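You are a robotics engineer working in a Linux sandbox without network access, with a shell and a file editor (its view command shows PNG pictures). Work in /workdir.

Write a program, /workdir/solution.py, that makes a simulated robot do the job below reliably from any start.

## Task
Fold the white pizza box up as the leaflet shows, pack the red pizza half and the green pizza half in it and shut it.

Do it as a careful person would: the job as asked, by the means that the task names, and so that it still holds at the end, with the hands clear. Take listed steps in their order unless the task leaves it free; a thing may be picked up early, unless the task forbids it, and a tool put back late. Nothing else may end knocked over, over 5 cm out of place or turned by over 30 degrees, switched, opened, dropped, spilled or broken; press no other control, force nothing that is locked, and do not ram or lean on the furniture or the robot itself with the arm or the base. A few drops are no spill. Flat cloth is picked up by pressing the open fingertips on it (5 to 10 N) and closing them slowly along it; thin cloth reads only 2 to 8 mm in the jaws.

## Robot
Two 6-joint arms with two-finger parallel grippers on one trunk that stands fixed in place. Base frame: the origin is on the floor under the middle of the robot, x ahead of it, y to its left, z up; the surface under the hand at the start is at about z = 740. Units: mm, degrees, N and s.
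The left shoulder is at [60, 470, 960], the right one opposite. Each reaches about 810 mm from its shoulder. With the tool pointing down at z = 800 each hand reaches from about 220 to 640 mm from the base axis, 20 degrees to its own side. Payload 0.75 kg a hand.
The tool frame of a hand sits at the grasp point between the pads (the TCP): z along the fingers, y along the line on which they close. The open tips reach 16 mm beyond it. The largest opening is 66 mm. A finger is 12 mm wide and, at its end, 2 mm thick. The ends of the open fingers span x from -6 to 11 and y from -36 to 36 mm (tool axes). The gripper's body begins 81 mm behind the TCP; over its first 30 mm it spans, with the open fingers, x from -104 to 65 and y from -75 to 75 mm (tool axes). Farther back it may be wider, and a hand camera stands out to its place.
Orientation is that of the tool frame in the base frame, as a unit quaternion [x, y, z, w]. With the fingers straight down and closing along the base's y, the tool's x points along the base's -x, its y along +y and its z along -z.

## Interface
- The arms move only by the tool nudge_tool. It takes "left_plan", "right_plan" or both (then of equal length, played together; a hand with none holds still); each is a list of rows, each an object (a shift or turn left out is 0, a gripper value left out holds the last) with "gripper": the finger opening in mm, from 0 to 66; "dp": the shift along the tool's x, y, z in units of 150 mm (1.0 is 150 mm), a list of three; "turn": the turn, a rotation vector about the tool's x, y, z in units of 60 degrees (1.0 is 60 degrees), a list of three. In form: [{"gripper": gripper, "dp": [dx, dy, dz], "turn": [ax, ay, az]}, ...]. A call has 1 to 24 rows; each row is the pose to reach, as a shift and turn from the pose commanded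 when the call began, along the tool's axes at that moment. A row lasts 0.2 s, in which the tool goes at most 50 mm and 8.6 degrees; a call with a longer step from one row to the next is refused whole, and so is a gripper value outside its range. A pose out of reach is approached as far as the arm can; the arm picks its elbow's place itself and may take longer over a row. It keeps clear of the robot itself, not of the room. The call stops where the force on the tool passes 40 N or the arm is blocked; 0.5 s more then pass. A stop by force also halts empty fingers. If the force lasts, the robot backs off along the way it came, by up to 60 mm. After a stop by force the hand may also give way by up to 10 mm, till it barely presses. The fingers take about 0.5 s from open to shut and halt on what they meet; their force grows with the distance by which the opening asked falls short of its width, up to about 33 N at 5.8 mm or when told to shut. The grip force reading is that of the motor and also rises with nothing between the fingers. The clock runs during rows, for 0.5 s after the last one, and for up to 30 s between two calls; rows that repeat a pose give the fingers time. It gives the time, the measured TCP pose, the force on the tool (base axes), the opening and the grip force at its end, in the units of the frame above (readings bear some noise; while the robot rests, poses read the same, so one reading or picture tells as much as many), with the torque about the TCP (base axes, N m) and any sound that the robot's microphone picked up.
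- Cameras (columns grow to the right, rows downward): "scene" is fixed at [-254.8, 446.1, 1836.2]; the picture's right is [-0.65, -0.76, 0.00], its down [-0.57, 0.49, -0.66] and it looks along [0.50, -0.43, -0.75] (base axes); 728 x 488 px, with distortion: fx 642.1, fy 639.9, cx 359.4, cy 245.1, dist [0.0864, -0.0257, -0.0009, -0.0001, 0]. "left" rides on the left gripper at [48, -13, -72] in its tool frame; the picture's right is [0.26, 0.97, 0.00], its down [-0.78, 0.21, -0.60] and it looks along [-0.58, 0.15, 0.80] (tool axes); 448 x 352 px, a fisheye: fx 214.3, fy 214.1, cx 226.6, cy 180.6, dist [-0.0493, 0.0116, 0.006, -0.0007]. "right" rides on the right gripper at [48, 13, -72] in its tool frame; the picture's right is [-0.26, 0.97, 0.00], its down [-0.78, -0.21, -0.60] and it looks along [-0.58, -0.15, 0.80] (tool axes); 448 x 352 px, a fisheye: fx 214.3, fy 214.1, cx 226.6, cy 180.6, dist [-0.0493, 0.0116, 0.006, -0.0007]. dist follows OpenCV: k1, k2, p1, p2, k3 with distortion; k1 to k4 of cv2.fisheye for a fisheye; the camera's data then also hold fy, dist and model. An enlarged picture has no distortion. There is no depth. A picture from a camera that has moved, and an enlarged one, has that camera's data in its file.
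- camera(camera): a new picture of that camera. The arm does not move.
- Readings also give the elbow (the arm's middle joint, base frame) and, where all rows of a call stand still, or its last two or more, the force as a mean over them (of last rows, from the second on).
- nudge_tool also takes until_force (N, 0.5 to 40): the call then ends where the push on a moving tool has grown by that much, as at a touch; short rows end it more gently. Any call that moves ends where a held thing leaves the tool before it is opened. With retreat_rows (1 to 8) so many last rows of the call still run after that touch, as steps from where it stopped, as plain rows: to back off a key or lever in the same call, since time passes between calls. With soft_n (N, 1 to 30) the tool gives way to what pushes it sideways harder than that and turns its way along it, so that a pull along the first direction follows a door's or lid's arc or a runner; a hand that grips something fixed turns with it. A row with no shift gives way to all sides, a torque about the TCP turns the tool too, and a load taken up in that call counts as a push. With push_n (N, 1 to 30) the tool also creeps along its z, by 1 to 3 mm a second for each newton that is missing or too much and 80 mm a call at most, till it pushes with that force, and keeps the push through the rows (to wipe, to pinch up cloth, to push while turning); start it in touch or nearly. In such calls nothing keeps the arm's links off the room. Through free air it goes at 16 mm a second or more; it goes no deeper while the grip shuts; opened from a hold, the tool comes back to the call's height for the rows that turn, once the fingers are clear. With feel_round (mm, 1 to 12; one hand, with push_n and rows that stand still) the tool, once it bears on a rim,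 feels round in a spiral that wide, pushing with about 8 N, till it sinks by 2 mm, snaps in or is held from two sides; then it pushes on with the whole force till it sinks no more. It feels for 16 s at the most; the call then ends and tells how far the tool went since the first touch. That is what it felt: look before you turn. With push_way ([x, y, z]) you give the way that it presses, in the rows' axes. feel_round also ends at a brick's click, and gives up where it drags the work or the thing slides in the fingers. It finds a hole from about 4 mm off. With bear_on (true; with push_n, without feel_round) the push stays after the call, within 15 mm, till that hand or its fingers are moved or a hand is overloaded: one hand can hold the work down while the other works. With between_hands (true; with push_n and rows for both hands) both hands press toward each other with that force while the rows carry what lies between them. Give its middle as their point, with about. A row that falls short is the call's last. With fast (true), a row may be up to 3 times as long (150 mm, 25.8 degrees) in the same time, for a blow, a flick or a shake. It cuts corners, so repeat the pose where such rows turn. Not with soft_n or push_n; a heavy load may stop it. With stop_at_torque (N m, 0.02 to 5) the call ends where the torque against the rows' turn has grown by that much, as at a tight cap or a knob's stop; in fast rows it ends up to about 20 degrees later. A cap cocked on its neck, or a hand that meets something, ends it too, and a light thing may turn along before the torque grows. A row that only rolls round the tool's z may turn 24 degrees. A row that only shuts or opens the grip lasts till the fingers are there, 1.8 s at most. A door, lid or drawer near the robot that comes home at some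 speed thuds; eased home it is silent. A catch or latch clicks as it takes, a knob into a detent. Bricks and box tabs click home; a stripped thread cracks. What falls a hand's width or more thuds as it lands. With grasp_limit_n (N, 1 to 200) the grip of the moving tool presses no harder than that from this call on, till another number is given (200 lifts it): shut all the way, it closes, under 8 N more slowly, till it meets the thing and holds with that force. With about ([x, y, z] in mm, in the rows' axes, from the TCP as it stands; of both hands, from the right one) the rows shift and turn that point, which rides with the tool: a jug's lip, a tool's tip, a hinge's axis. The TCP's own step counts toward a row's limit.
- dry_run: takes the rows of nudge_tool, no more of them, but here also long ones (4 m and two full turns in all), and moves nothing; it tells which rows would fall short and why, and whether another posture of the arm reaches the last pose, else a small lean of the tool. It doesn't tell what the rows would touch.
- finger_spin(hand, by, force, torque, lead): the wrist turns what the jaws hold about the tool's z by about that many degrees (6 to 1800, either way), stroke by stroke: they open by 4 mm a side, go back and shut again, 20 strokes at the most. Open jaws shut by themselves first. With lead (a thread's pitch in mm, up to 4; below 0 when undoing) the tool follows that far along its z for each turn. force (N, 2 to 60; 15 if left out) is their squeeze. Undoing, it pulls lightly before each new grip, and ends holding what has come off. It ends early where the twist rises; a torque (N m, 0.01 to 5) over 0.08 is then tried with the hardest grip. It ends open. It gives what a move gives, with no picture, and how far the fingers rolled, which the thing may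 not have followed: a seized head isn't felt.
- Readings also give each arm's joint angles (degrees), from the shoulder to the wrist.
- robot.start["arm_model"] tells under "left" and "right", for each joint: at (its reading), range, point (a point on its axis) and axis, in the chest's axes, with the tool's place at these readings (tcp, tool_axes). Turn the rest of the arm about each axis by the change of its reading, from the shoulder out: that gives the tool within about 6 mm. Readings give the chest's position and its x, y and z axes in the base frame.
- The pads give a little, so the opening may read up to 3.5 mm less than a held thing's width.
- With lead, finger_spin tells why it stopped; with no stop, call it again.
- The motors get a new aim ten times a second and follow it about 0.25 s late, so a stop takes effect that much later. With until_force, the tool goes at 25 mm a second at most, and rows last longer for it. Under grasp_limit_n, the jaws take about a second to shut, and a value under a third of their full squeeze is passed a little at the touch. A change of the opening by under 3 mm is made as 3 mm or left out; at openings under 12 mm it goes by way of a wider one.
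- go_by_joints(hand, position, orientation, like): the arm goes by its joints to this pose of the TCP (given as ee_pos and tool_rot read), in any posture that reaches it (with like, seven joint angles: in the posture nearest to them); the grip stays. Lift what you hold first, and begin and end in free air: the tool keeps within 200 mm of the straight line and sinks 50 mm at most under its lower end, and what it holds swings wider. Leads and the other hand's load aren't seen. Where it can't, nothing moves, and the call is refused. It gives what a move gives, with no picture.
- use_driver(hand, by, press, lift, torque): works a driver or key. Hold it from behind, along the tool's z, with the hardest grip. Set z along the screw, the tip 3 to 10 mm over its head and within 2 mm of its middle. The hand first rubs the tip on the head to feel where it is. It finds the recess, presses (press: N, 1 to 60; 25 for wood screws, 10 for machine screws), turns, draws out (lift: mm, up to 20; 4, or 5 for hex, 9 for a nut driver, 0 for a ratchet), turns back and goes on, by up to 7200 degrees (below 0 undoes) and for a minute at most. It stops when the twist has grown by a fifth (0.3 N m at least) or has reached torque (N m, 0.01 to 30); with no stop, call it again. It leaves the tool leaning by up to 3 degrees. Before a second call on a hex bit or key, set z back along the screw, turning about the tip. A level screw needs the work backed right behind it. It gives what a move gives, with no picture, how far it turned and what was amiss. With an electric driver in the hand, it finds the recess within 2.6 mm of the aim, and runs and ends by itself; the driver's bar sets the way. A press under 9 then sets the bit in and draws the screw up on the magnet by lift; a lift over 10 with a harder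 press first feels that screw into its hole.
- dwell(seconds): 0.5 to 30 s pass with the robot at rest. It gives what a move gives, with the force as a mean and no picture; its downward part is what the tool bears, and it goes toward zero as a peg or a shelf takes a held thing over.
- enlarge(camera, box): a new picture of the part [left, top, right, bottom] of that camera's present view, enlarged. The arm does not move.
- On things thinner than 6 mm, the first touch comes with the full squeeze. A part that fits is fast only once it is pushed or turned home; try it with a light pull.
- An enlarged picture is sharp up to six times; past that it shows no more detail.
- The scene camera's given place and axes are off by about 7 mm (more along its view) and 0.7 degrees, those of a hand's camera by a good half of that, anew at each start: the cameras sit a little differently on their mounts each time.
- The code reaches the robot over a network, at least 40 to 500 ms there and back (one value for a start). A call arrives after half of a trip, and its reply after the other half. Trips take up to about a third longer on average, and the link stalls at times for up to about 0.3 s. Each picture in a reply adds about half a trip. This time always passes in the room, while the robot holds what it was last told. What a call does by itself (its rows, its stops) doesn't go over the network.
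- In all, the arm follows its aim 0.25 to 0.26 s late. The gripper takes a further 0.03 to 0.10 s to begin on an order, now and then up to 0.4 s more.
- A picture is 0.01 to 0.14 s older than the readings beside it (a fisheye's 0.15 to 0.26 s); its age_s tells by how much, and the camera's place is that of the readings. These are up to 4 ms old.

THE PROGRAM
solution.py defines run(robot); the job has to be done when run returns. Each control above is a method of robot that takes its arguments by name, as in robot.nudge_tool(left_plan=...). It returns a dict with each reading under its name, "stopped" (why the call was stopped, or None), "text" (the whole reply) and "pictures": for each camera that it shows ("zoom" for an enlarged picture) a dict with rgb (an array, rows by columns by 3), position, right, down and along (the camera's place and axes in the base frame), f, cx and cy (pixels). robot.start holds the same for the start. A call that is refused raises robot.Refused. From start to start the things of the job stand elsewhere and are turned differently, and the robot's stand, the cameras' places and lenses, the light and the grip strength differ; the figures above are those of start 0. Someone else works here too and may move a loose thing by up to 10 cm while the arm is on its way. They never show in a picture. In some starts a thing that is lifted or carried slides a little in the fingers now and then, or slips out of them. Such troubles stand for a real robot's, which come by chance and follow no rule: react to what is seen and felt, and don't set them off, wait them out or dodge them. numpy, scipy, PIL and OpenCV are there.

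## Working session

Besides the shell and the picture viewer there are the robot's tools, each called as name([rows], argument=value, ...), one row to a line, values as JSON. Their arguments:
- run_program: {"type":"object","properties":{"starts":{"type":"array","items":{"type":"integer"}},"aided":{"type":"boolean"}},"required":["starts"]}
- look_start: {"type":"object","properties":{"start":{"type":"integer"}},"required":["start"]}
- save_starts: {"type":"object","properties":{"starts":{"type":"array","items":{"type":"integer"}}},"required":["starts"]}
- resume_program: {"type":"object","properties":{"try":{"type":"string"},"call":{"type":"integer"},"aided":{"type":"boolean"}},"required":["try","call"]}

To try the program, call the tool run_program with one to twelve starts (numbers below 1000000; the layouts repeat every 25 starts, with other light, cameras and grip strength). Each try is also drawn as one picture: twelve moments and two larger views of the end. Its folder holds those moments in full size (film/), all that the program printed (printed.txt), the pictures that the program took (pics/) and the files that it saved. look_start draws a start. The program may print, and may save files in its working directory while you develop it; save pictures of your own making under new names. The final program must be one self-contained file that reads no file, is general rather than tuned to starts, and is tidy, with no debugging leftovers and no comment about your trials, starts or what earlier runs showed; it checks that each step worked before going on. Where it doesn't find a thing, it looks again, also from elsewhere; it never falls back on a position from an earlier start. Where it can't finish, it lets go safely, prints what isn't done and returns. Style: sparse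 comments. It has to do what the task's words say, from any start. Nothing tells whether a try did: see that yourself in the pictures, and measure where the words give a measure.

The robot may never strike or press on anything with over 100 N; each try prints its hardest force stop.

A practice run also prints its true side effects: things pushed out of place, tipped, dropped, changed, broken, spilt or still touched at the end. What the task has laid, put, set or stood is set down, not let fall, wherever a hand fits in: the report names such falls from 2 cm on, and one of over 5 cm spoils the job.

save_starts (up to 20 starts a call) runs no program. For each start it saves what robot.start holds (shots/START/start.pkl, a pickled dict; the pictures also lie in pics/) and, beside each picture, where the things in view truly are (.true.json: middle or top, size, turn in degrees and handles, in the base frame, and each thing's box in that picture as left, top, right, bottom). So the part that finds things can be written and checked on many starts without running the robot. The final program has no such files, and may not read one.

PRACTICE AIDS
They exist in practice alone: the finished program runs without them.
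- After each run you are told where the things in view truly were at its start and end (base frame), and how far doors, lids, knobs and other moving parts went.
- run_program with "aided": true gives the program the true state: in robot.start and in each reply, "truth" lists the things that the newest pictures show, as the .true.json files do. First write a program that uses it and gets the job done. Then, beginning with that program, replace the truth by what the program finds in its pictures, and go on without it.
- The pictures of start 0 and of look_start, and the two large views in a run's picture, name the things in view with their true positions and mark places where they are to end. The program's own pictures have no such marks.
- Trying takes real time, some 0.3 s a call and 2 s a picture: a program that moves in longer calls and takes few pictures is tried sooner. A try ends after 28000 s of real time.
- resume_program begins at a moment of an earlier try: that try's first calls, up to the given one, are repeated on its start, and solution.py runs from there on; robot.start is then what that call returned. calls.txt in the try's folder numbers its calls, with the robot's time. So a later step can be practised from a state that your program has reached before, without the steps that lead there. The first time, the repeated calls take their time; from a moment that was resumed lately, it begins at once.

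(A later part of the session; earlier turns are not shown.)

```bash
cd /workdir && ls runs/093_start619 runs/093_start619/pics && cat runs/093_start619/printed.txt | head -40
```

```text
runs/093_start619:
calls.txt
film
film.png
log.pkl
pics
printed.txt
solution.py

runs/093_start619/pics:
000_left.json
000_left.png
000_right.json
000_right.png
000_scene.json
000_scene.png
007_left.json
007_left.png
008_right.json
008_right.png
009_scene.json
009_scene.png
012_left.json
012_left.png
013_right.json
013_right.png
015_scene.json
015_scene.png
019_left.json
019_left.png
020_right.json
020_right.png
021_scene.json
021_scene.png
024_left.json
024_left.png
025_right.json
025_right.png
027_scene.json
027_scene.png
Giving up: no flat box was found.
Not done: folding the box, clicking the tabs home, packing the red half, packing the green half, shutting the box.
```

```bash
cd /workdir && cat dev/vision.py dev/find.py
```

```text
# ---------------------------------------------------------------- pictures
def sample(image, uv):
    return map_coordinates(image, [uv[..., 1], uv[..., 0]], order=1, mode='nearest')


def ramp(x, low, high):
    return np.clip((x - low) / (high - low), 0, 1)


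class View:
    """A picture, its camera's pose, and the pixels that the robot itself hides."""

    def __init__(self, picture, place=None, slack=(7.0, .7)):
        self.data, self.slack = picture, slack
        self.rgb = picture['rgb'].astype(np.float32)
        axes = np.array([picture['right'], picture['down'], picture['along']]).T
        self.given = pose(picture['position'], Rotation.from_matrix(axes).as_matrix())
        self.pose = self.given if place is None else place @ self.given
        self.pale = cv2.GaussianBlur(self.rgb.min(axis=2), (0, 0), .7) + 12
        self.height, self.width = self.pale.shape
        r, g, b = np.moveaxis(cv2.GaussianBlur(self.rgb, (0, 0), 1) + 1, -1, 0)
        self.colours = {'card': ramp(b / r, .58, .76) * ramp(r / g, .65, .8) * ramp(g, 30, 60),
                        'red': ramp(r / g, 1.85, 2.4) * ramp(r, 35, 55),
                        'green': ramp(g / r, .92, 1.15) * ramp(g / b, 1.25, 1.6) * ramp(g, 25, 45),
                        'wood': ramp(r / b, 1.4, 1.8) * ramp(r, 25, 45),
                        'board': ramp(b / r, 1.2, 1.7) * ramp(g / r, 1.2, 1.7) * ramp(b, 25, 45)}
        self.hidden = np.zeros(self.pale.shape, np.uint8)
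        if picture.get('model') == 'fisheye':
            rows, columns = np.indices(self.pale.shape)
            self.hidden[np.hypot(columns - picture['cx'], rows - picture['cy']) > picture['f']] = 1

    def project(self, points, at=None):
        data, at = self.data, self.pose if at is None else at
        x, y, z = np.moveaxis((points - at[:3, 3]) @ at[:3, :3], -1, 0)
        if data.get('model') == 'fisheye':
            r = np.hypot(x, y) + 1e-9
            angle = np.arctan2(r, z)
            scale = angle * np.polyval([*data['dist'][::-1], 1], np.minimum(angle, 1.3) ** 2) / r
            x, y = x * scale, y * scale
        else:
            x, y = x / np.maximum(z, 1), y / np.maximum(z, 1)
            if data.get('model') == 'radial':
                k1, k2, p1, p2, k3 = data['dist']
                r2 = np.minimum(x * x + y * y, 1.5)
                scale = 1 + r2 * (k1 + r2 * (k2 + r2 * k3))
                x, y = (x * scale + 2 * p1 * x * y + p2 * (r2 + 2 * x * x),
                        y * scale + 2 * p2 * x * y + p1 * (r2 + 2 * y * y))
        return np.stack([data['f'] * x + data['cx'], data.get('fy', data['f']) * y + data['cy']], -1)

    def hide(self, hulls, margin=3):
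        mask = np.zeros_like(self.hidden)
        for hull in hulls:
            points = np.vstack([t * hull[:, None] + (1 - t) * hull for t in (.25, .5)]).reshape(-1, 3)
            ahead = unit(points - self.pose[:3, 3]) @ self.pose[:3, 2] > .15
            if ahead.sum() > 2:
                cv2.fillConvexPoly(mask, cv2.convexHull(self.project(points[ahead]).round().astype(np.int32)), 1)
        self.hidden |= cv2.dilate(mask, np.ones((2 * margin + 1,) * 2, np.uint8))

    def shows(self, uv):
        u, v = np.moveaxis(uv.round().astype(int), -1, 0)
        inside = (u > 2) & (u < self.width - 3) & (v > 2) & (v < self.height - 3)
        return inside & (self.hidden[v.clip(0, self.height - 1), u.clip(0, self.width - 1)] == 0)

    def normals(self, points, along, out, at=None):
        """The pixels of edge points and the edges' outward normals in the picture."""
        uv = self.project(points, at)
        n = unit(self.project(points + .3 * along, at) - uv + 1e-9)[:, ::-1] * [1, -1]
        return uv, n * np.sign(((self.project(points + .3 * out, at) - uv) * n).sum(1))[:, None]


def find_edges(image, uv, n, reach, either=False):
    """How far out along each normal the picture falls from bright to dark, and how steeply."""
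    s = np.arange(-reach - 1, reach + 1.1, .5)
    profile = sample(image, uv[:, None] + s[:, None] * n[:, None])
    fall = (profile[:, :-2] - profile[:, 2:]) / np.maximum(profile[:, :-2], profile[:, 2:]) ** .5
    fall = fall / profile.max(1)[:, None] ** .5
    fall = np.where(np.reshape(either, (-1, 1)), abs(fall), fall)
    s = s[1:-1]
    k = np.argmax(np.minimum(fall, .25 + .3 * fall) * np.exp(-.7 * (s / reach) ** 2), 1).clip(1, len(s) - 2)
    a, b, c = (fall[np.arange(len(k)), k + i] for i in (-1, 0, 1))
    return s[k] + .5 * np.clip(.5 * (a - c) / np.minimum(a - 2 * b + c, -1e-6), -1, 1), b


MOUNT_SPREAD = np.array([3, 3, 6, .25, .25, .25])


def finger_edges(width):
    """Points on the fingers' outline as their own camera sees it, with tangents and outward ways."""
    lines = [((-1.4, 0, 16.5), (8.2, 0, 16.5), 8, (0, -1, 1)), ((-1.4, 0, 16.5), (-13.8, 3.4, -18.5), 14, (-1, -1, 0)),
             ((8.2, 2.8, 16.5), (14.3, 15.5, -13.5), 14, (1, 1, .3))]
    rows = np.array([(np.add(a, np.subtract(b, a) * t) + [0, width / 2, 0], unit(np.subtract(b, a)), out)
                     for a, b, count, out in lines for t in np.linspace(.12, .88, count)])
    return np.moveaxis(np.vstack([rows, rows * [1, -1, 1]]), 1, 0)


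def fit_mount(view, arm):
    """How the hand camera sits on its mount, from the fingers' outline: estimate and information matrix."""
    points, along, out = finger_edges(arm.width)
    mount = inv(arm.read) @ view.given
    dark = 1000 / (cv2.GaussianBlur(view.rgb.max(axis=2), (0, 0), .6) + 25)
    coarse = np.log(cv2.GaussianBlur(dark, (0, 0), 1.5))
    shifts = np.stack(np.meshgrid(*[np.arange(-24, 25, 2)] * 2), -1).reshape(-1, 1, 2)
    options = []
    for depth in range(-15, 16, 3):
        uv, n = view.normals(points, along, out, mount @ small([0, 0, depth, 0, 0, 0]))
        score = np.clip(sample(coarse, uv + shifts - 3 * n) - sample(coarse, uv + shifts + 3 * n), -.3, .4).sum(1)
        options.append((score.max(), [*(-.47 * shifts[score.argmax(), 0]), depth, 0, 0, 0]))
    x = np.array(max(options)[1], float)
    bright = -1000 / dark
    prior = np.diag(1 / MOUNT_SPREAD ** 2)
    for reach in (6, 4, 3, 2, 2):
        uv, n = view.normals(points, along, out, mount @ small(x))
        d, strength = find_edges(bright - bright.min() + 20, uv, n, reach)
        J = np.stack([((view.project(points, mount @ small(x + .01 * e)) - uv) * n).sum(1) / .01 for e in np.eye(6)], 1)
        w = (strength > .02) / (1 + (d / (.25 * reach)) ** 2)
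        information = J.T @ (J * w[:, None])
        x = x + np.linalg.solve(information + prior, J.T @ (w * d) - prior @ x)
    return x, information


class Box:
    """Where the box stands and how far each crease is folded, in degrees."""

    def __init__(self, place, angles=None):
        self.pose = place
        self.angles = dict.fromkeys(HINGES, 0.0) | (angles or {})

    def copy(self, **angles):
        return Box(self.pose.copy(), self.angles | angles)

    def panels(self):
        return {name: self.pose @ T for name, T in panel_poses(self.angles).items()}

    def points(self):
        return np.vstack([apply(T, FACES[name]) for name, T in self.panels().items()])

    def covers(self, eye, points, panels, own, nearer):
        """Whether the sight line to each point meets another panel, before the point or anywhere."""
        met = np.zeros(len(points), bool)
        for k, name in enumerate(NAMES):
            local = inv(panels[name])
            e, p = apply(local, eye), apply(local, points)
            face = np.sign(e[2]) * CARD / 2
            t = (e[2] - face) / np.where(abs(e[2] - p[:, 2]) < 1e-6, 1e-6, e[2] - p[:, 2])
            test = np.flatnonzero((t > 0) & (own != k) & ~met & ((t < .995) | (not nearer)))
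            met[test] = within(PANELS[name][3], (e + t[test, None] * (p[test] - e))[:, :2])
        return met

    def edges(self, view):
        """The edge points that a view should show: panel, place, pixel, normal toward the dark, and whether faint."""
        panels, eye = self.panels(), view.pose[:3, 3]
        T = np.array([panels[name] for name in NAMES])[EDGE_PANEL]
        middle = np.einsum('nij,nj->ni', T[:, :3, :3], EDGE_AT) + T[:, :3, 3]
        keep = view.shows(view.project(middle)) & ((middle - eye) @ view.pose[:3, 2] > 10)
        own, crease, T, middle = EDGE_PANEL[keep], EDGE_CREASE[keep], T[keep], middle[keep]
        out, sight = np.einsum('nij,nj->ni', T[:, :3, :3], EDGE_OUT[keep]), unit(eye - middle)
        along, facing = np.cross(T[:, :3, 2], out), (T[:, :3, 2] * sight).sum(1)
        face = T[:, :3, 2] * np.where(facing < 0, -1, 1)[:, None]
        aside = unit(np.cross(along, sight))
        aside *= np.sign((aside * out).sum(1) + 1e-9)[:, None]
        pixel = np.linalg.norm(middle - eye, axis=1)[:, None] / view.data['f']
        # A cut edge shows as a dark strip, which has a second border where card lies behind it.
        strip = ~crease & (CARD * (out * sight).sum(1) > .7 * pixel[:, 0])
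        near, far = middle + CARD / 2 * np.where(crease[:, None], aside, face), middle - CARD / 2 * face
        backed = self.covers(eye, np.where(strip[:, None], far, near) + aside * (.5 + pixel), panels, own, False)
        seen = ~self.covers(eye, near - aside * pixel, panels, own, True)
        seen &= ~self.covers(eye, near + aside * .3, panels, own, True)
        first = seen & ~(backed & crease) & (abs(facing) > .12)
        second = seen & strip & backed & ~self.covers(eye, far + aside * (.5 + pixel), panels, own, True)
        points = np.vstack([near[first], far[second]])
        uv, n = view.normals(points, np.vstack([along[first], along[second]]), np.vstack([aside[first], -aside[second]]))
        return np.r_[own[first], own[second]], points, uv, n, np.r_[(backed & ~strip)[first], np.zeros(second.sum(), bool)]

    def mask(self, view):
        mask = np.zeros_like(view.hidden)
        for k, T in enumerate(self.panels().values()):
            outline = view.project(apply(T, OUTLINES[k]))
            cv2.fillPoly(mask, [(outline * 8).astype(np.int32)], 1, shift=3)
        return (mask > 0) & (view.hidden == 0)

    def evidence(self, views):
        """How strongly the pictures' edges and colours speak for this shape and place."""
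        total = 0.0
        for view in views:
            _, _, uv, n, faint = self.edges(view)
            d, strength = find_edges(view.pale, uv, n, 2, faint)
            hit = np.clip(strength / np.where(faint, .04, .08), 0, 1) * np.exp(-.15 * d ** 2)
            total += (np.where(faint, .4, 1) * (2 * hit - .9)).sum() + .03 * (view.colours['card'][self.mask(view)] - .6).sum()
        return total


def lineage(name):
    return [] if name == 'base' else [name] + lineage(PANELS[name][0])


MOVES = np.array([[hinge in lineage(name) for hinge in HINGES] for name in NAMES])


def fit_box(box, views, spread, reaches=(8, 6, 4, 3, 2, 2)):
    """Fits the box and the cameras to the pictures' edges.

    spread says how unsure the box is: 'shift', 'turn', 'lift', 'tilt' and the creases by name.
    """
    loose = [spread.get(k, .01) for k in ('shift', 'shift', 'lift', 'tilt', 'tilt', 'turn', *HINGES)]
    size = len(loose)
    prior = np.diag(1 / np.r_[loose, np.repeat([view.slack for view in views], 3)] ** 2)
    x = np.zeros(len(prior))
    for reach in reaches:
        panels = box.panels()
        creases = [(panels[h][:3, :3] @ [PANELS[h][2][1], -PANELS[h][2][0], 0], apply(panels[h], [*PANELS[h][1], 0]))
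                   for h in HINGES]
        rows, found, weights, marks = [], [], [], []
        for k, view in enumerate(views):
            own, points, uv, n, faint = box.edges(view)
            zoom = max(1.0, view.data['f'] / np.linalg.norm(box.pose[:3, 3] - view.pose[:3, 3]) / 1.3)
            d, strength = find_edges(view.pale, uv, n, round(reach * zoom), faint)
            G = np.stack([((view.project(points + .1 * e) - uv) * n).sum(1) / .1 for e in np.eye(3)], 1)
            J = np.zeros((len(d), len(x)))
            J[:, :3], J[:, 3:6] = G, np.radians(np.cross(points - box.pose[:3, 3], G))
            for j, (axis, origin) in enumerate(creases):
                J[:, 6 + j] = MOVES[own, j] * np.radians(np.cross(points - origin, G) @ axis)
            J[:, size + 6 * k:size + 6 * k + 6] = -np.hstack([G, np.radians(np.cross(points - view.pose[:3, 3], G))])
            good = (strength * zoom ** .5 > np.where(faint, .03, .06)) & view.shows(uv + d[:, None] * n)
            rows.append(J / zoom)
            found.append(d / zoom)
            weights.append(good * np.where(faint, .3, 1.0))
            marks.append(np.c_[own, faint, np.linalg.norm(points - view.pose[:3, 3], axis=1)])
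        J, d, weight, step = np.vstack(rows), np.concatenate(found), np.concatenate(weights), np.zeros(len(x))
        for _ in range(4):
            w = weight / (1 + ((d - J @ step) / (.22 * reach)) ** 2)
            information = J.T @ (J * w[:, None])
            step = np.linalg.solve(information + prior, J.T @ (w * d) - prior @ x)
        x += step
        box.pose = pose(box.pose[:3, 3] + step[:3], rot(np.radians(step[3:6])) @ box.pose[:3, :3])
        for name, change in zip(HINGES, step[6:size]):
            box.angles[name] += change
        for view, change in zip(views, step[size:].reshape(-1, 6)):
            view.pose = pose(view.pose[:3, 3] + change[:3], rot(np.radians(change[3:])) @ view.pose[:3, :3])
    return Fit(np.vstack(marks), (weight > 0) & (abs(d - J @ step) < 1.0), information)


class Fit:
    """Which edge points a fit has matched, and the information matrix of all its unknowns."""

    def __init__(self, marks, matches, information):
        self.panel, self.clear, self.weight = marks[:, 0], marks[:, 1] == 0, (100 / marks[:, 2]) ** 2
        self.matches, self.information = matches, information

    def share(self, *names):
        """The share of these panels' clear edge points that the pictures bear out, near ones counting more, and their number."""
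        chosen = self.clear & np.isin(self.panel, [NAMES.index(name) for name in names or NAMES])
        return self.weight[chosen & self.matches].sum() / (self.weight[chosen].sum() + 1e-9), chosen.sum()


def contrast(box, view, poses):
    """How well the box's edges fall on the picture's, with the camera at each of these poses."""
    _, points, _, n, faint = box.edges(view)
    coarse = np.log(cv2.GaussianBlur(view.pale, (0, 0), 1.7))
    uv, n = np.array([view.project(points[~faint], at) for at in poses]), n[~faint]
    return (np.clip(sample(coarse, uv - 2.5 * n) - sample(coarse, uv + 2.5 * n), -.1, .4) * view.shows(uv)).sum(1)


def aim_camera(box, view, span):
    """Turns the camera of a view, by up to span degrees, till the box's edges fall on the picture's."""
    grid = np.arange(-span, span + .1)
    poses = [view.pose @ small([0, 0, 0, a, b, c]) for a in grid for b in grid for c in grid[1::3]]
    view.pose = poses[contrast(box, view, poses).argmax()]


CELL = 4.0
AREA = np.stack(np.meshgrid(np.arange(120, 800, CELL), np.arange(-480, 480, CELL)), -1)


def from_above(views, colour, height, unseen=0.0):
    """How much of a colour the views show over a level plane."""
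    points = np.dstack([AREA, np.full(AREA.shape[:2], TABLE + height)])
    total, count = .1 * unseen, .1
    for view in views:
        uv = view.project(points)
        shown = view.shows(uv) & ((points - view.pose[:3, 3]) @ view.pose[:3, 2] > 0)
        total, count = total + sample(view.colours[colour], uv) * shown, count + shown
    return (total / count).astype(np.float32)


def find_shape(points, colour, views, turns, rim, unseen, allowed=True):
    """How well the points can cover a colour that ends around them, and the place on the table where they do."""
    levels, size = (points[:, 2] / 8).round().astype(int), int(np.linalg.norm(points, axis=1).max() / CELL) + rim + 2
    maps = {level: from_above(views, colour, 8 * level, unseen) for level in set(levels)}
    best = -np.inf, None
    for turn in turns:
        cells = (points @ rot(UP * np.radians(turn)).T / CELL).round().astype(int) + size
        kernels = {level: np.zeros((2 * size + 1,) * 2, np.float32) for level in maps}
        for level, kernel in kernels.items():
            np.add.at(kernel, tuple(cells[levels == level, 1::-1].T), 1 / len(cells))
        covered = cv2.morphologyEx(np.uint8(sum(kernels.values()) > 0), cv2.MORPH_CLOSE, np.ones((3, 3)))
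        ring = cv2.dilate(covered, np.ones((2 * rim + 1,) * 2)) - covered
        kernels[levels.min()] -= ring / ring.sum()
        score = sum(cv2.filter2D(maps[level], -1, kernels[level], borderType=cv2.BORDER_CONSTANT) for level in maps)
        k = np.unravel_index(np.where(allowed, score, -1).argmax(), score.shape)
        if score[k] > best[0]:
            best = score[k], planar(*AREA[k], turn)
    return best


def find_box(box, views, radius, turn):
    """A box of this shape where it best covers what looks like card, within a radius and a turn of its place."""
    points = apply(inv(box.pose), box.points())
    points[:, 2] = 24 * (points[:, 2] / 24).round()
    turns, near = heading(box.pose) + np.arange(-turn, turn + 1, 3), np.linalg.norm(AREA - box.pose[:2, 3], axis=2) < radius
    return Box(find_shape(points, 'card', views, turns, 6, .35, near)[1], box.angles)


def slide_box(box, views):
    """The box shifted to where its edges fall best on the pictures'."""
    shifts = [np.array([x, y, 0]) for x, y in product(range(-80, 81, 4), repeat=2)]
    score = sum(contrast(box, view, [shifted(view.pose, -by) for by in shifts]) for view in views)
    return Box(shifted(box.pose, shifts[score.argmax()]), box.angles)


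def near_edge(views, colour, height):
    """How far out the largest patch of a colour begins, or 0 if there is none."""
    _, labels, stats, _ = cv2.connectedComponentsWithStats(np.uint8(from_above(views, colour, height) > .4))
    sizes = stats[1:, cv2.CC_STAT_AREA]
    return AREA[labels == 1 + sizes.argmax(), 0].min() if sizes.max(initial=0) > 200 else 0


LOOSE = {'shift': 5, 'turn': 3, 'lift': .5, 'tilt': .2} | dict.fromkeys(HINGES, 3)


def shapes(box, name):
    """The shapes that are worth trying for a panel and those that hang on it."""
    if name == 'front':
        # The front wall stays upright only while its tabs hold it.
        loose = product(range(0, 67, 6), ((0, 0), (15, 0), (15, 18), (35, 5), (55, 10), (55, 35), (55, 62)))
        return [{'front': a, 'top': b, 'inner': c} for a, (b, c) in [*loose, (90, (80, 100))]]
    if name == 'back':
        return [{'back': a, 'lid': b} for a in range(0, 91, 5) for b in range(-6, 97, 6)]
    if name[:4] == 'side' and box.angles['fear' + name[-1]] < 45:
        return [{name: a, 'fear' + name[-1]: b, 'bear' + name[-1]: b} for a in range(0, 111, 4) for b in (0, -38)]
    return [{name: a} for a in range(-60 * ('ear' in name), 125, 4)]


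class Reading:
    """A guess of the box's shape and place after it has been fitted to the pictures."""

    def __init__(self, guess, views, locked):
        self.box, self.views = guess.copy(), [copy(view) for view in views]
        self.fit = fit_box(self.box, self.views, {name: LOOSE[name] for name in LOOSE if name not in locked})
        self.share, self.count = self.fit.share()
        self.sound = self.share > .48 and self.count > 120
        self.score = self.box.evidence(self.views)
        self.box.pose = planar(*self.box.pose[:2, 3], heading(self.box.pose))

    def doubts(self, *names):
        share, count = self.fit.share(*names)
        return share < .5 and count > 8


def read_box(guesses, views, worked, locked, radius):
    """The best reading of the pictures, with all angles tried for the creases just worked on and any that fit badly."""
    best = max((Reading(guess, views, locked) for guess in guesses), key=lambda reading: reading.score)
    if best.share < .65:
        found = [find_box(guess, views, radius, 45) for guess in guesses]
        found += [slide_box(guess, views) for guess in guesses + found]
        best = max([best] + [Reading(guess, views, locked) for guess in found], key=lambda reading: reading.score)
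    for name, *others in (('front', 'top', 'inner'), ('back', 'lid'), *([n] for n in HINGES[5:])):
        if name not in locked and (name in worked or best.doubts(name) or any(map(best.doubts, others))):
            shape = max(shapes(best.box, name), key=lambda shape: best.box.copy(**shape).evidence(best.views))
            other = Reading(best.box.copy(**shape), views, locked)
            if other.score > best.score + (40 if name == 'front' else 2 if name in worked else 8):
                best = other
    return best
```

```bash
cd /workdir && cat dev/eyes.py dev/cal.py; cat tmp/data.py; cat tmp/t_init.py
```

```text
def lifted(arm, T, height):
    """A pose raised to a height, and drawn in toward the shoulder if the arm is too short for that."""
    T = shifted(T, UP * max(0.0, TABLE + height - apply(T, TIP)[2]))
    while not arm.spans(T):
        T = shifted(T, 5 * unit((arm.points[1] - T[:3, 3]) * [1, 1, 0]))
    return T


def crossing(arm, A, B):
    """Poses from A to B that roll the hand the way its wrist allows."""
    home = np.arctan2(*(arm.points[0] - B[:3, 3])[1::-1])
    rolls = [(np.arctan2(T[0, 1], -T[1, 1]) - home + np.pi) % (2 * np.pi) - np.pi for T in (A, B)]
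    poses = []
    for t in (.25, .5, .75):
        roll, between = home + (1 - t) * rolls[0] + t * rolls[1], (1 - t) * A + t * B
        poses.append(lifted(arm, tool_at(apply(between, TIP), frame(between[:3, 2], [np.sin(roll), -np.cos(roll), 0])), 0))
    return poses + [B]


class Eyes:
    """Keeps track of where the box and the pizza halves are."""

    SWEEP = (-20, 110, -140, -20)       # the y of the places from which a thing is searched for

    def __init__(self, robot):
        self.bot = Robot(robot)
        self.left, self.right = self.bot.left, self.bot.right
        self.box = Box(planar(380, 0, 0))
        self.edge, self.board, self.halves, self.locked, self.doubted = 0, 0, {}, {}, None

    def at(self, *point):
        return apply(self.box.pose, point)

    def lookout(self, x, y, height, lean=5):
        return {arm: tool_at([x, y + 125 * arm.side, TABLE + height], tilted((lean, -14 * arm.side), (0, 1, 0)))
                for arm in (self.left, self.right)}

    def hover(self, targets, grip=None, height=75.0):
        """Takes hands up and across till they stand over their poses, clear of the box."""
        height = max(height, self.box.points()[:, 2].max() - TABLE + 25)
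        rise = max(TABLE + height - apply(arm.goal, TIP)[2] for arm in targets)
        if rise > 0:
            risen = {arm: shifted(arm.goal, rise * UP * (arm.goal[2, 3] < TABLE + 120)) for arm in targets}
            self.bot.move({arm: lifted(arm, T, height) for arm, T in risen.items()})
        self.bot.move({arm: crossing(arm, arm.goal, lifted(arm, T, height)) for arm, T in targets.items()}, grip, rest=1)

    def withdraw(self, targets):
        """Takes both hands up to these poses, also after a move that was broken off."""
        self.left.trim = self.right.trim = np.zeros(3)
        for attempt in range(8):
            try:
                if attempt:
                    self.bot.take_stock()
                    self.bot.move({arm: shifted(arm.goal, [15 * (arm.goal[0, 3] < 330), 15 * arm.side, 25]) for arm in targets})
                if attempt < 2 or min(arm.tip[2] for arm in targets) < TABLE + 150:
                    self.hover(targets)
                    self.bot.move(targets, dict.fromkeys(targets, 66), rest=2)
                if self.bot.astray:
                    for arm, T in targets.items():
                        self.bot.swing(arm, T)
                    self.bot.astray = False
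                    self.bot.move(targets, dict.fromkeys(targets, 66), rest=2)
                return
            except Retry as reason:
                print(f'withdrawing: {reason}')
        raise Failed('the hands do not come clear')

    def pictures(self, *place, **options):
        self.withdraw(self.lookout(*place))
        return [hand_view(self.bot, arm, **options) for arm in (self.left, self.right)]

    def survey(self):
        """Finds the flat blank, calibrates the arms on it and finds where the table and the pizza's board begin."""
        for y in self.SWEEP:
            views = self.pictures(350, y, 330, slack=(15, 4)) + [scene_view(self.bot)]
            self.box = find_box(self.box, views, 300, 66)
            for view, span in zip(views, (9, 9, 2)):
                aim_camera(self.box, view, span)
            fit = fit_box(self.box, views, {'shift': 20, 'turn': 5})
            with suppress(Retry):
                if fit.share()[0] > .5 and calibrate(self.bot, self.box):
                    break
        else:
            raise Failed('no flat box was found')
        self.look([self.box])
        self.edge = near_edge(self.pictures(290, self.SWEEP[0], 300, 0), 'wood', 0)
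        for y in self.SWEEP:
            self.board = near_edge(self.pictures(430, y, 240, 38), 'board', 8)
            if self.board:
                return
        raise Failed('the board with the pizza was not found')

    def look(self, guesses, worked=()):
        """Reads the box's place and shape from above, most closely on the side that was worked on."""
        usual = 0 if guesses[0].angles['back'] > 25 else -40
        middle = [{'L': 10, 'R': -65}.get(worked[0][-1] if worked else '', usual), -45, 0]
        for wide in self.SWEEP:
            x, y, _ = aimed = apply(guesses[0].pose, middle)
            views = self.pictures(np.clip(x, 280, 420), np.clip(y, -140, 140), 215)
            reading = read_box(guesses, views, worked, self.locked, 130)
            if not reading.sound:
                reading = read_box(guesses, self.pictures(340, wide, 330), worked, self.locked, 300)
            elif abs(apply(reading.box.pose, middle) - aimed)[0] < 35:
                self.box = reading.box
                return reading.views
            if reading.sound:
                guesses = [reading.box] + [Box(reading.box.pose, guess.angles) for guess in guesses[-2:]]
        raise Failed('the box is not to be seen')

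    def look_for_halves(self, views):
        """Finds both halves, first in these pictures of the box and then from farther places."""
        x = min(self.board - 40, 480)
        places = [(x, self.SWEEP[0], 240, 38)] + [(a, y, 300, lean) for y in self.SWEEP[:3] for a, lean in ((x, 30), (300, 0))]
        for place in [None] + places:
            more = self.pictures(*place) if place else []
            found = {name: find_half(name, views + more, self.box) for name in ('red', 'green')}
            if all(half and (place or half.packed(self.box)) for half in found.values()):
                self.halves = found
                return
        raise Failed(f'the {" and the ".join(name for name in found if not found[name])} half is not to be seen')

    def glance(self, views):
        """A reading of close pictures, which show only a part of the box."""
        reading = Reading(self.box, views, self.locked)
        if reading.share < .6:
            return max(reading, Reading(slide_box(self.box, views), views, self.locked), key=lambda r: r.score)
        return reading

    def confirm(self, *arms):
        """Breaks the step off if the box has moved, unless a look from above has just refuted that.

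        A single hand's close view also trims that hand's place, across its fingers, for the rest of the step.
        """
        reading = self.glance([hand_view(self.bot, arm) for arm in arms])
        off = gap(self.box.pose, reading.box.pose)
        if reading.count > 40 and (reading.share < .3 or np.linalg.norm(off[:2]) > 7 or abs(off[5]) > 4):
            if self.doubted is None or abs(gap(self.doubted, self.box.pose)).max() > 7:
                self.doubted = self.box.pose
                raise Moved('the box has moved')
        elif len(arms) == 1 and reading.share > .45:
            arm, across = arms[0], unit(arms[0].true[:3, 1] * [1, 1, 0])
            arm.trim = arm.trim - (apply(reading.box.pose @ inv(self.box.pose), arm.tip) - arm.tip) @ across * across


# ---------------------------------------------------------------- looking
def hand_view(bot, arm, slack=(.7, .2)):
    picture = bot.call('camera', camera=arm.hand)['pictures'][arm.hand]
    view = View(picture, arm.error(arm.q), slack)
    view.pose = view.pose @ small(arm.mount)
    view.hide(arm.parts()[:3] + bot.other(arm).parts())
    return view


def scene_view(bot):
    view = View(bot.call('camera', camera='scene')['pictures']['scene'])
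    view.hide(bot.left.parts() + bot.right.parts())
    return view


def tilted(lean, y):
    """Tool axes with the fingers leaning by these angles toward x and y, and closing along about y."""
    return frame([np.tan(np.radians(lean[0])), np.tan(np.radians(lean[1])), -1], y)


def viewpoint(arm, box, lean, roll, x, y, height):
    """A pose over the blank, made more upright where it would stretch the wrist out."""
    point = apply(box.pose, [x, arm.side * y - 50, height])
    point[0] = max(point[0], 290)
    poses = [tool_at(point, tilted(np.multiply(lean, [share, -arm.side * share]), [arm.side * sind(roll), cosd(roll), 0]))
             for share in (1, .8, .6, .4, .2)]
    return next((T for T in poses if arm.follows([T], 28)), poses[-1])


def learn_offsets(box, sights, mounts):
    """Fits both arms' offsets and the box's place to where the cameras were found; gives each sight's misfit."""
    spread = np.r_[20, 20, 3, np.tile(np.r_[1, .4, .5, 2.5, 2, 2.5, 2.5, 2.5, 2.5, MOUNT_SPREAD], 2)]
    floor = np.diag(np.repeat([.4, .1], 3) ** 2)

    def misfits(x):
        moved = box.pose @ small([x[0], x[1], 0, 0, 0, x[2]]) @ inv(box.pose)
        out = [x / spread]
        for arm, values in zip(mounts, x[3:].reshape(2, -1)):
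            arm.offsets, arm.base, arm.mount = np.split(values, [6, 9])
            for mount, information in mounts[arm]:
                out.append(np.linalg.cholesky(information / len(mounts[arm]) + 1e-3 * np.eye(6)).T @ (arm.mount - mount))
        for arm, q, view, information in sights:
            miss = gap(arm.error(q) @ view.given @ small(arm.mount), moved @ view.pose)
            out.append(np.linalg.solve(np.linalg.cholesky(np.linalg.inv(information + 1e-3 * np.eye(6)) + floor), miss))
        return np.concatenate(out)

    x = least_squares(misfits, np.zeros(len(spread)), loss='soft_l1', f_scale=2).x
    left_over = misfits(x)[-6 * len(sights):].reshape(-1, 6)
    box.pose = box.pose @ small([x[0], x[1], 0, 0, 0, x[2]])
    return np.sqrt((left_over ** 2).mean(1))


def calibrate(bot, box):
    """Learns the arms' offsets from pictures of the flat blank in several postures. Tells whether these agree."""
    shots, mounts = [], {arm: [] for arm in bot.arms.values()}
    for place in (((5, 20), 45, -20, 130, 140), ((-15, 30), 85, 0, 120, 95), ((25, 25), 10, -30, 120, 80),
                  ((5, 28), 125, 20, 115, 85), ((0, 8), 80, -30, 125, 60)):
        bot.move({arm: viewpoint(arm, box, *place) for arm in mounts}, rest=2)
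        for arm in mounts:
            view = hand_view(bot, arm, slack=(15, 4))
            shots.append((arm, arm.q, view))
            mounts[arm].append(fit_mount(view, arm))
    for span in (12, 4):
        sights = []
        for arm, q, view in shots:
            view.pose = arm.error(q) @ view.given @ small(arm.mount)
            aim_camera(box, view, span)
            fit = fit_box(box.copy(), [view], {}, (10, 8, 6, 4, 3, 2, 2))
            if fit.share()[0] > .6 and fit.share()[1] > 100:
                sights.append((arm, q, view, fit.information[-6:, -6:]))
        if len(sights) < 5:
            return False
        misfits = learn_offsets(box, sights, mounts)
    for arm in mounts:
        arm.goal = arm.true
    agreeing = Counter(sight[0] for sight, misfit in zip(sights, misfits) if misfit < 3)
    return min(agreeing[arm] for arm in mounts) >= 4
"""Offline access to recorded looks."""
import sys,pickle,glob,time,types
g={}; exec(compile(''.join(open(f'/workdir/dev/{n}.py').read() for n in 'head model arm vision find pizza cal eyes hands pack job dbg'.split()),'sol','exec'),g); globals().update({k:v for k,v in g.items() if k[:2]!='__'})
def views_of(d):
    out=[]
    for s in d['views']:
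        v=View(s['data'],None,s['slack']); v.pose,v.hidden=s['pose'].copy(),s['hidden']; out.append(v)
    return out
def records(run,kinds=None):
    for f in sorted(glob.glob(f'/workdir/runs/{run}*/d_*.pkl')):
        d=pickle.load(open(f,'rb')); d['file']=f.split('/')[-2][:3]+'_'+f.split('/')[-2][9:]+'/'+f[-7:-4]
        if kinds is None or any(d['kind'].startswith(k) for k in kinds): yield d
import sys,json; sys.path.insert(0,'/workdir/tmp')
from jobof import *
job=job_of('081_start321/55')
for s in range(25):
    t=json.load(open(glob.glob(f'/workdir/shots/{s}/**/*scene*.true.json',recursive=True)[0])); t=t if isinstance(t,list) else t.get('things',t)
    out=''
    for x in t:
        if x['name'].endswith('pizza half'):
            ok=[]
            for extra in range(0,101,10):
                h=Half('red',shifted(planar(x['centre'][0]+extra,x['centre'][1],x['yaw']),8*UP)); job.halves={'red':h}
                try: job.plan_nearer(h)
                except Failed: break
            out+=' %s %.0f %.0f %.0f margin<%d |'%(x['name'][:3],*x['centre'][:2],x['yaw'],extra)
    print(s,out)
```

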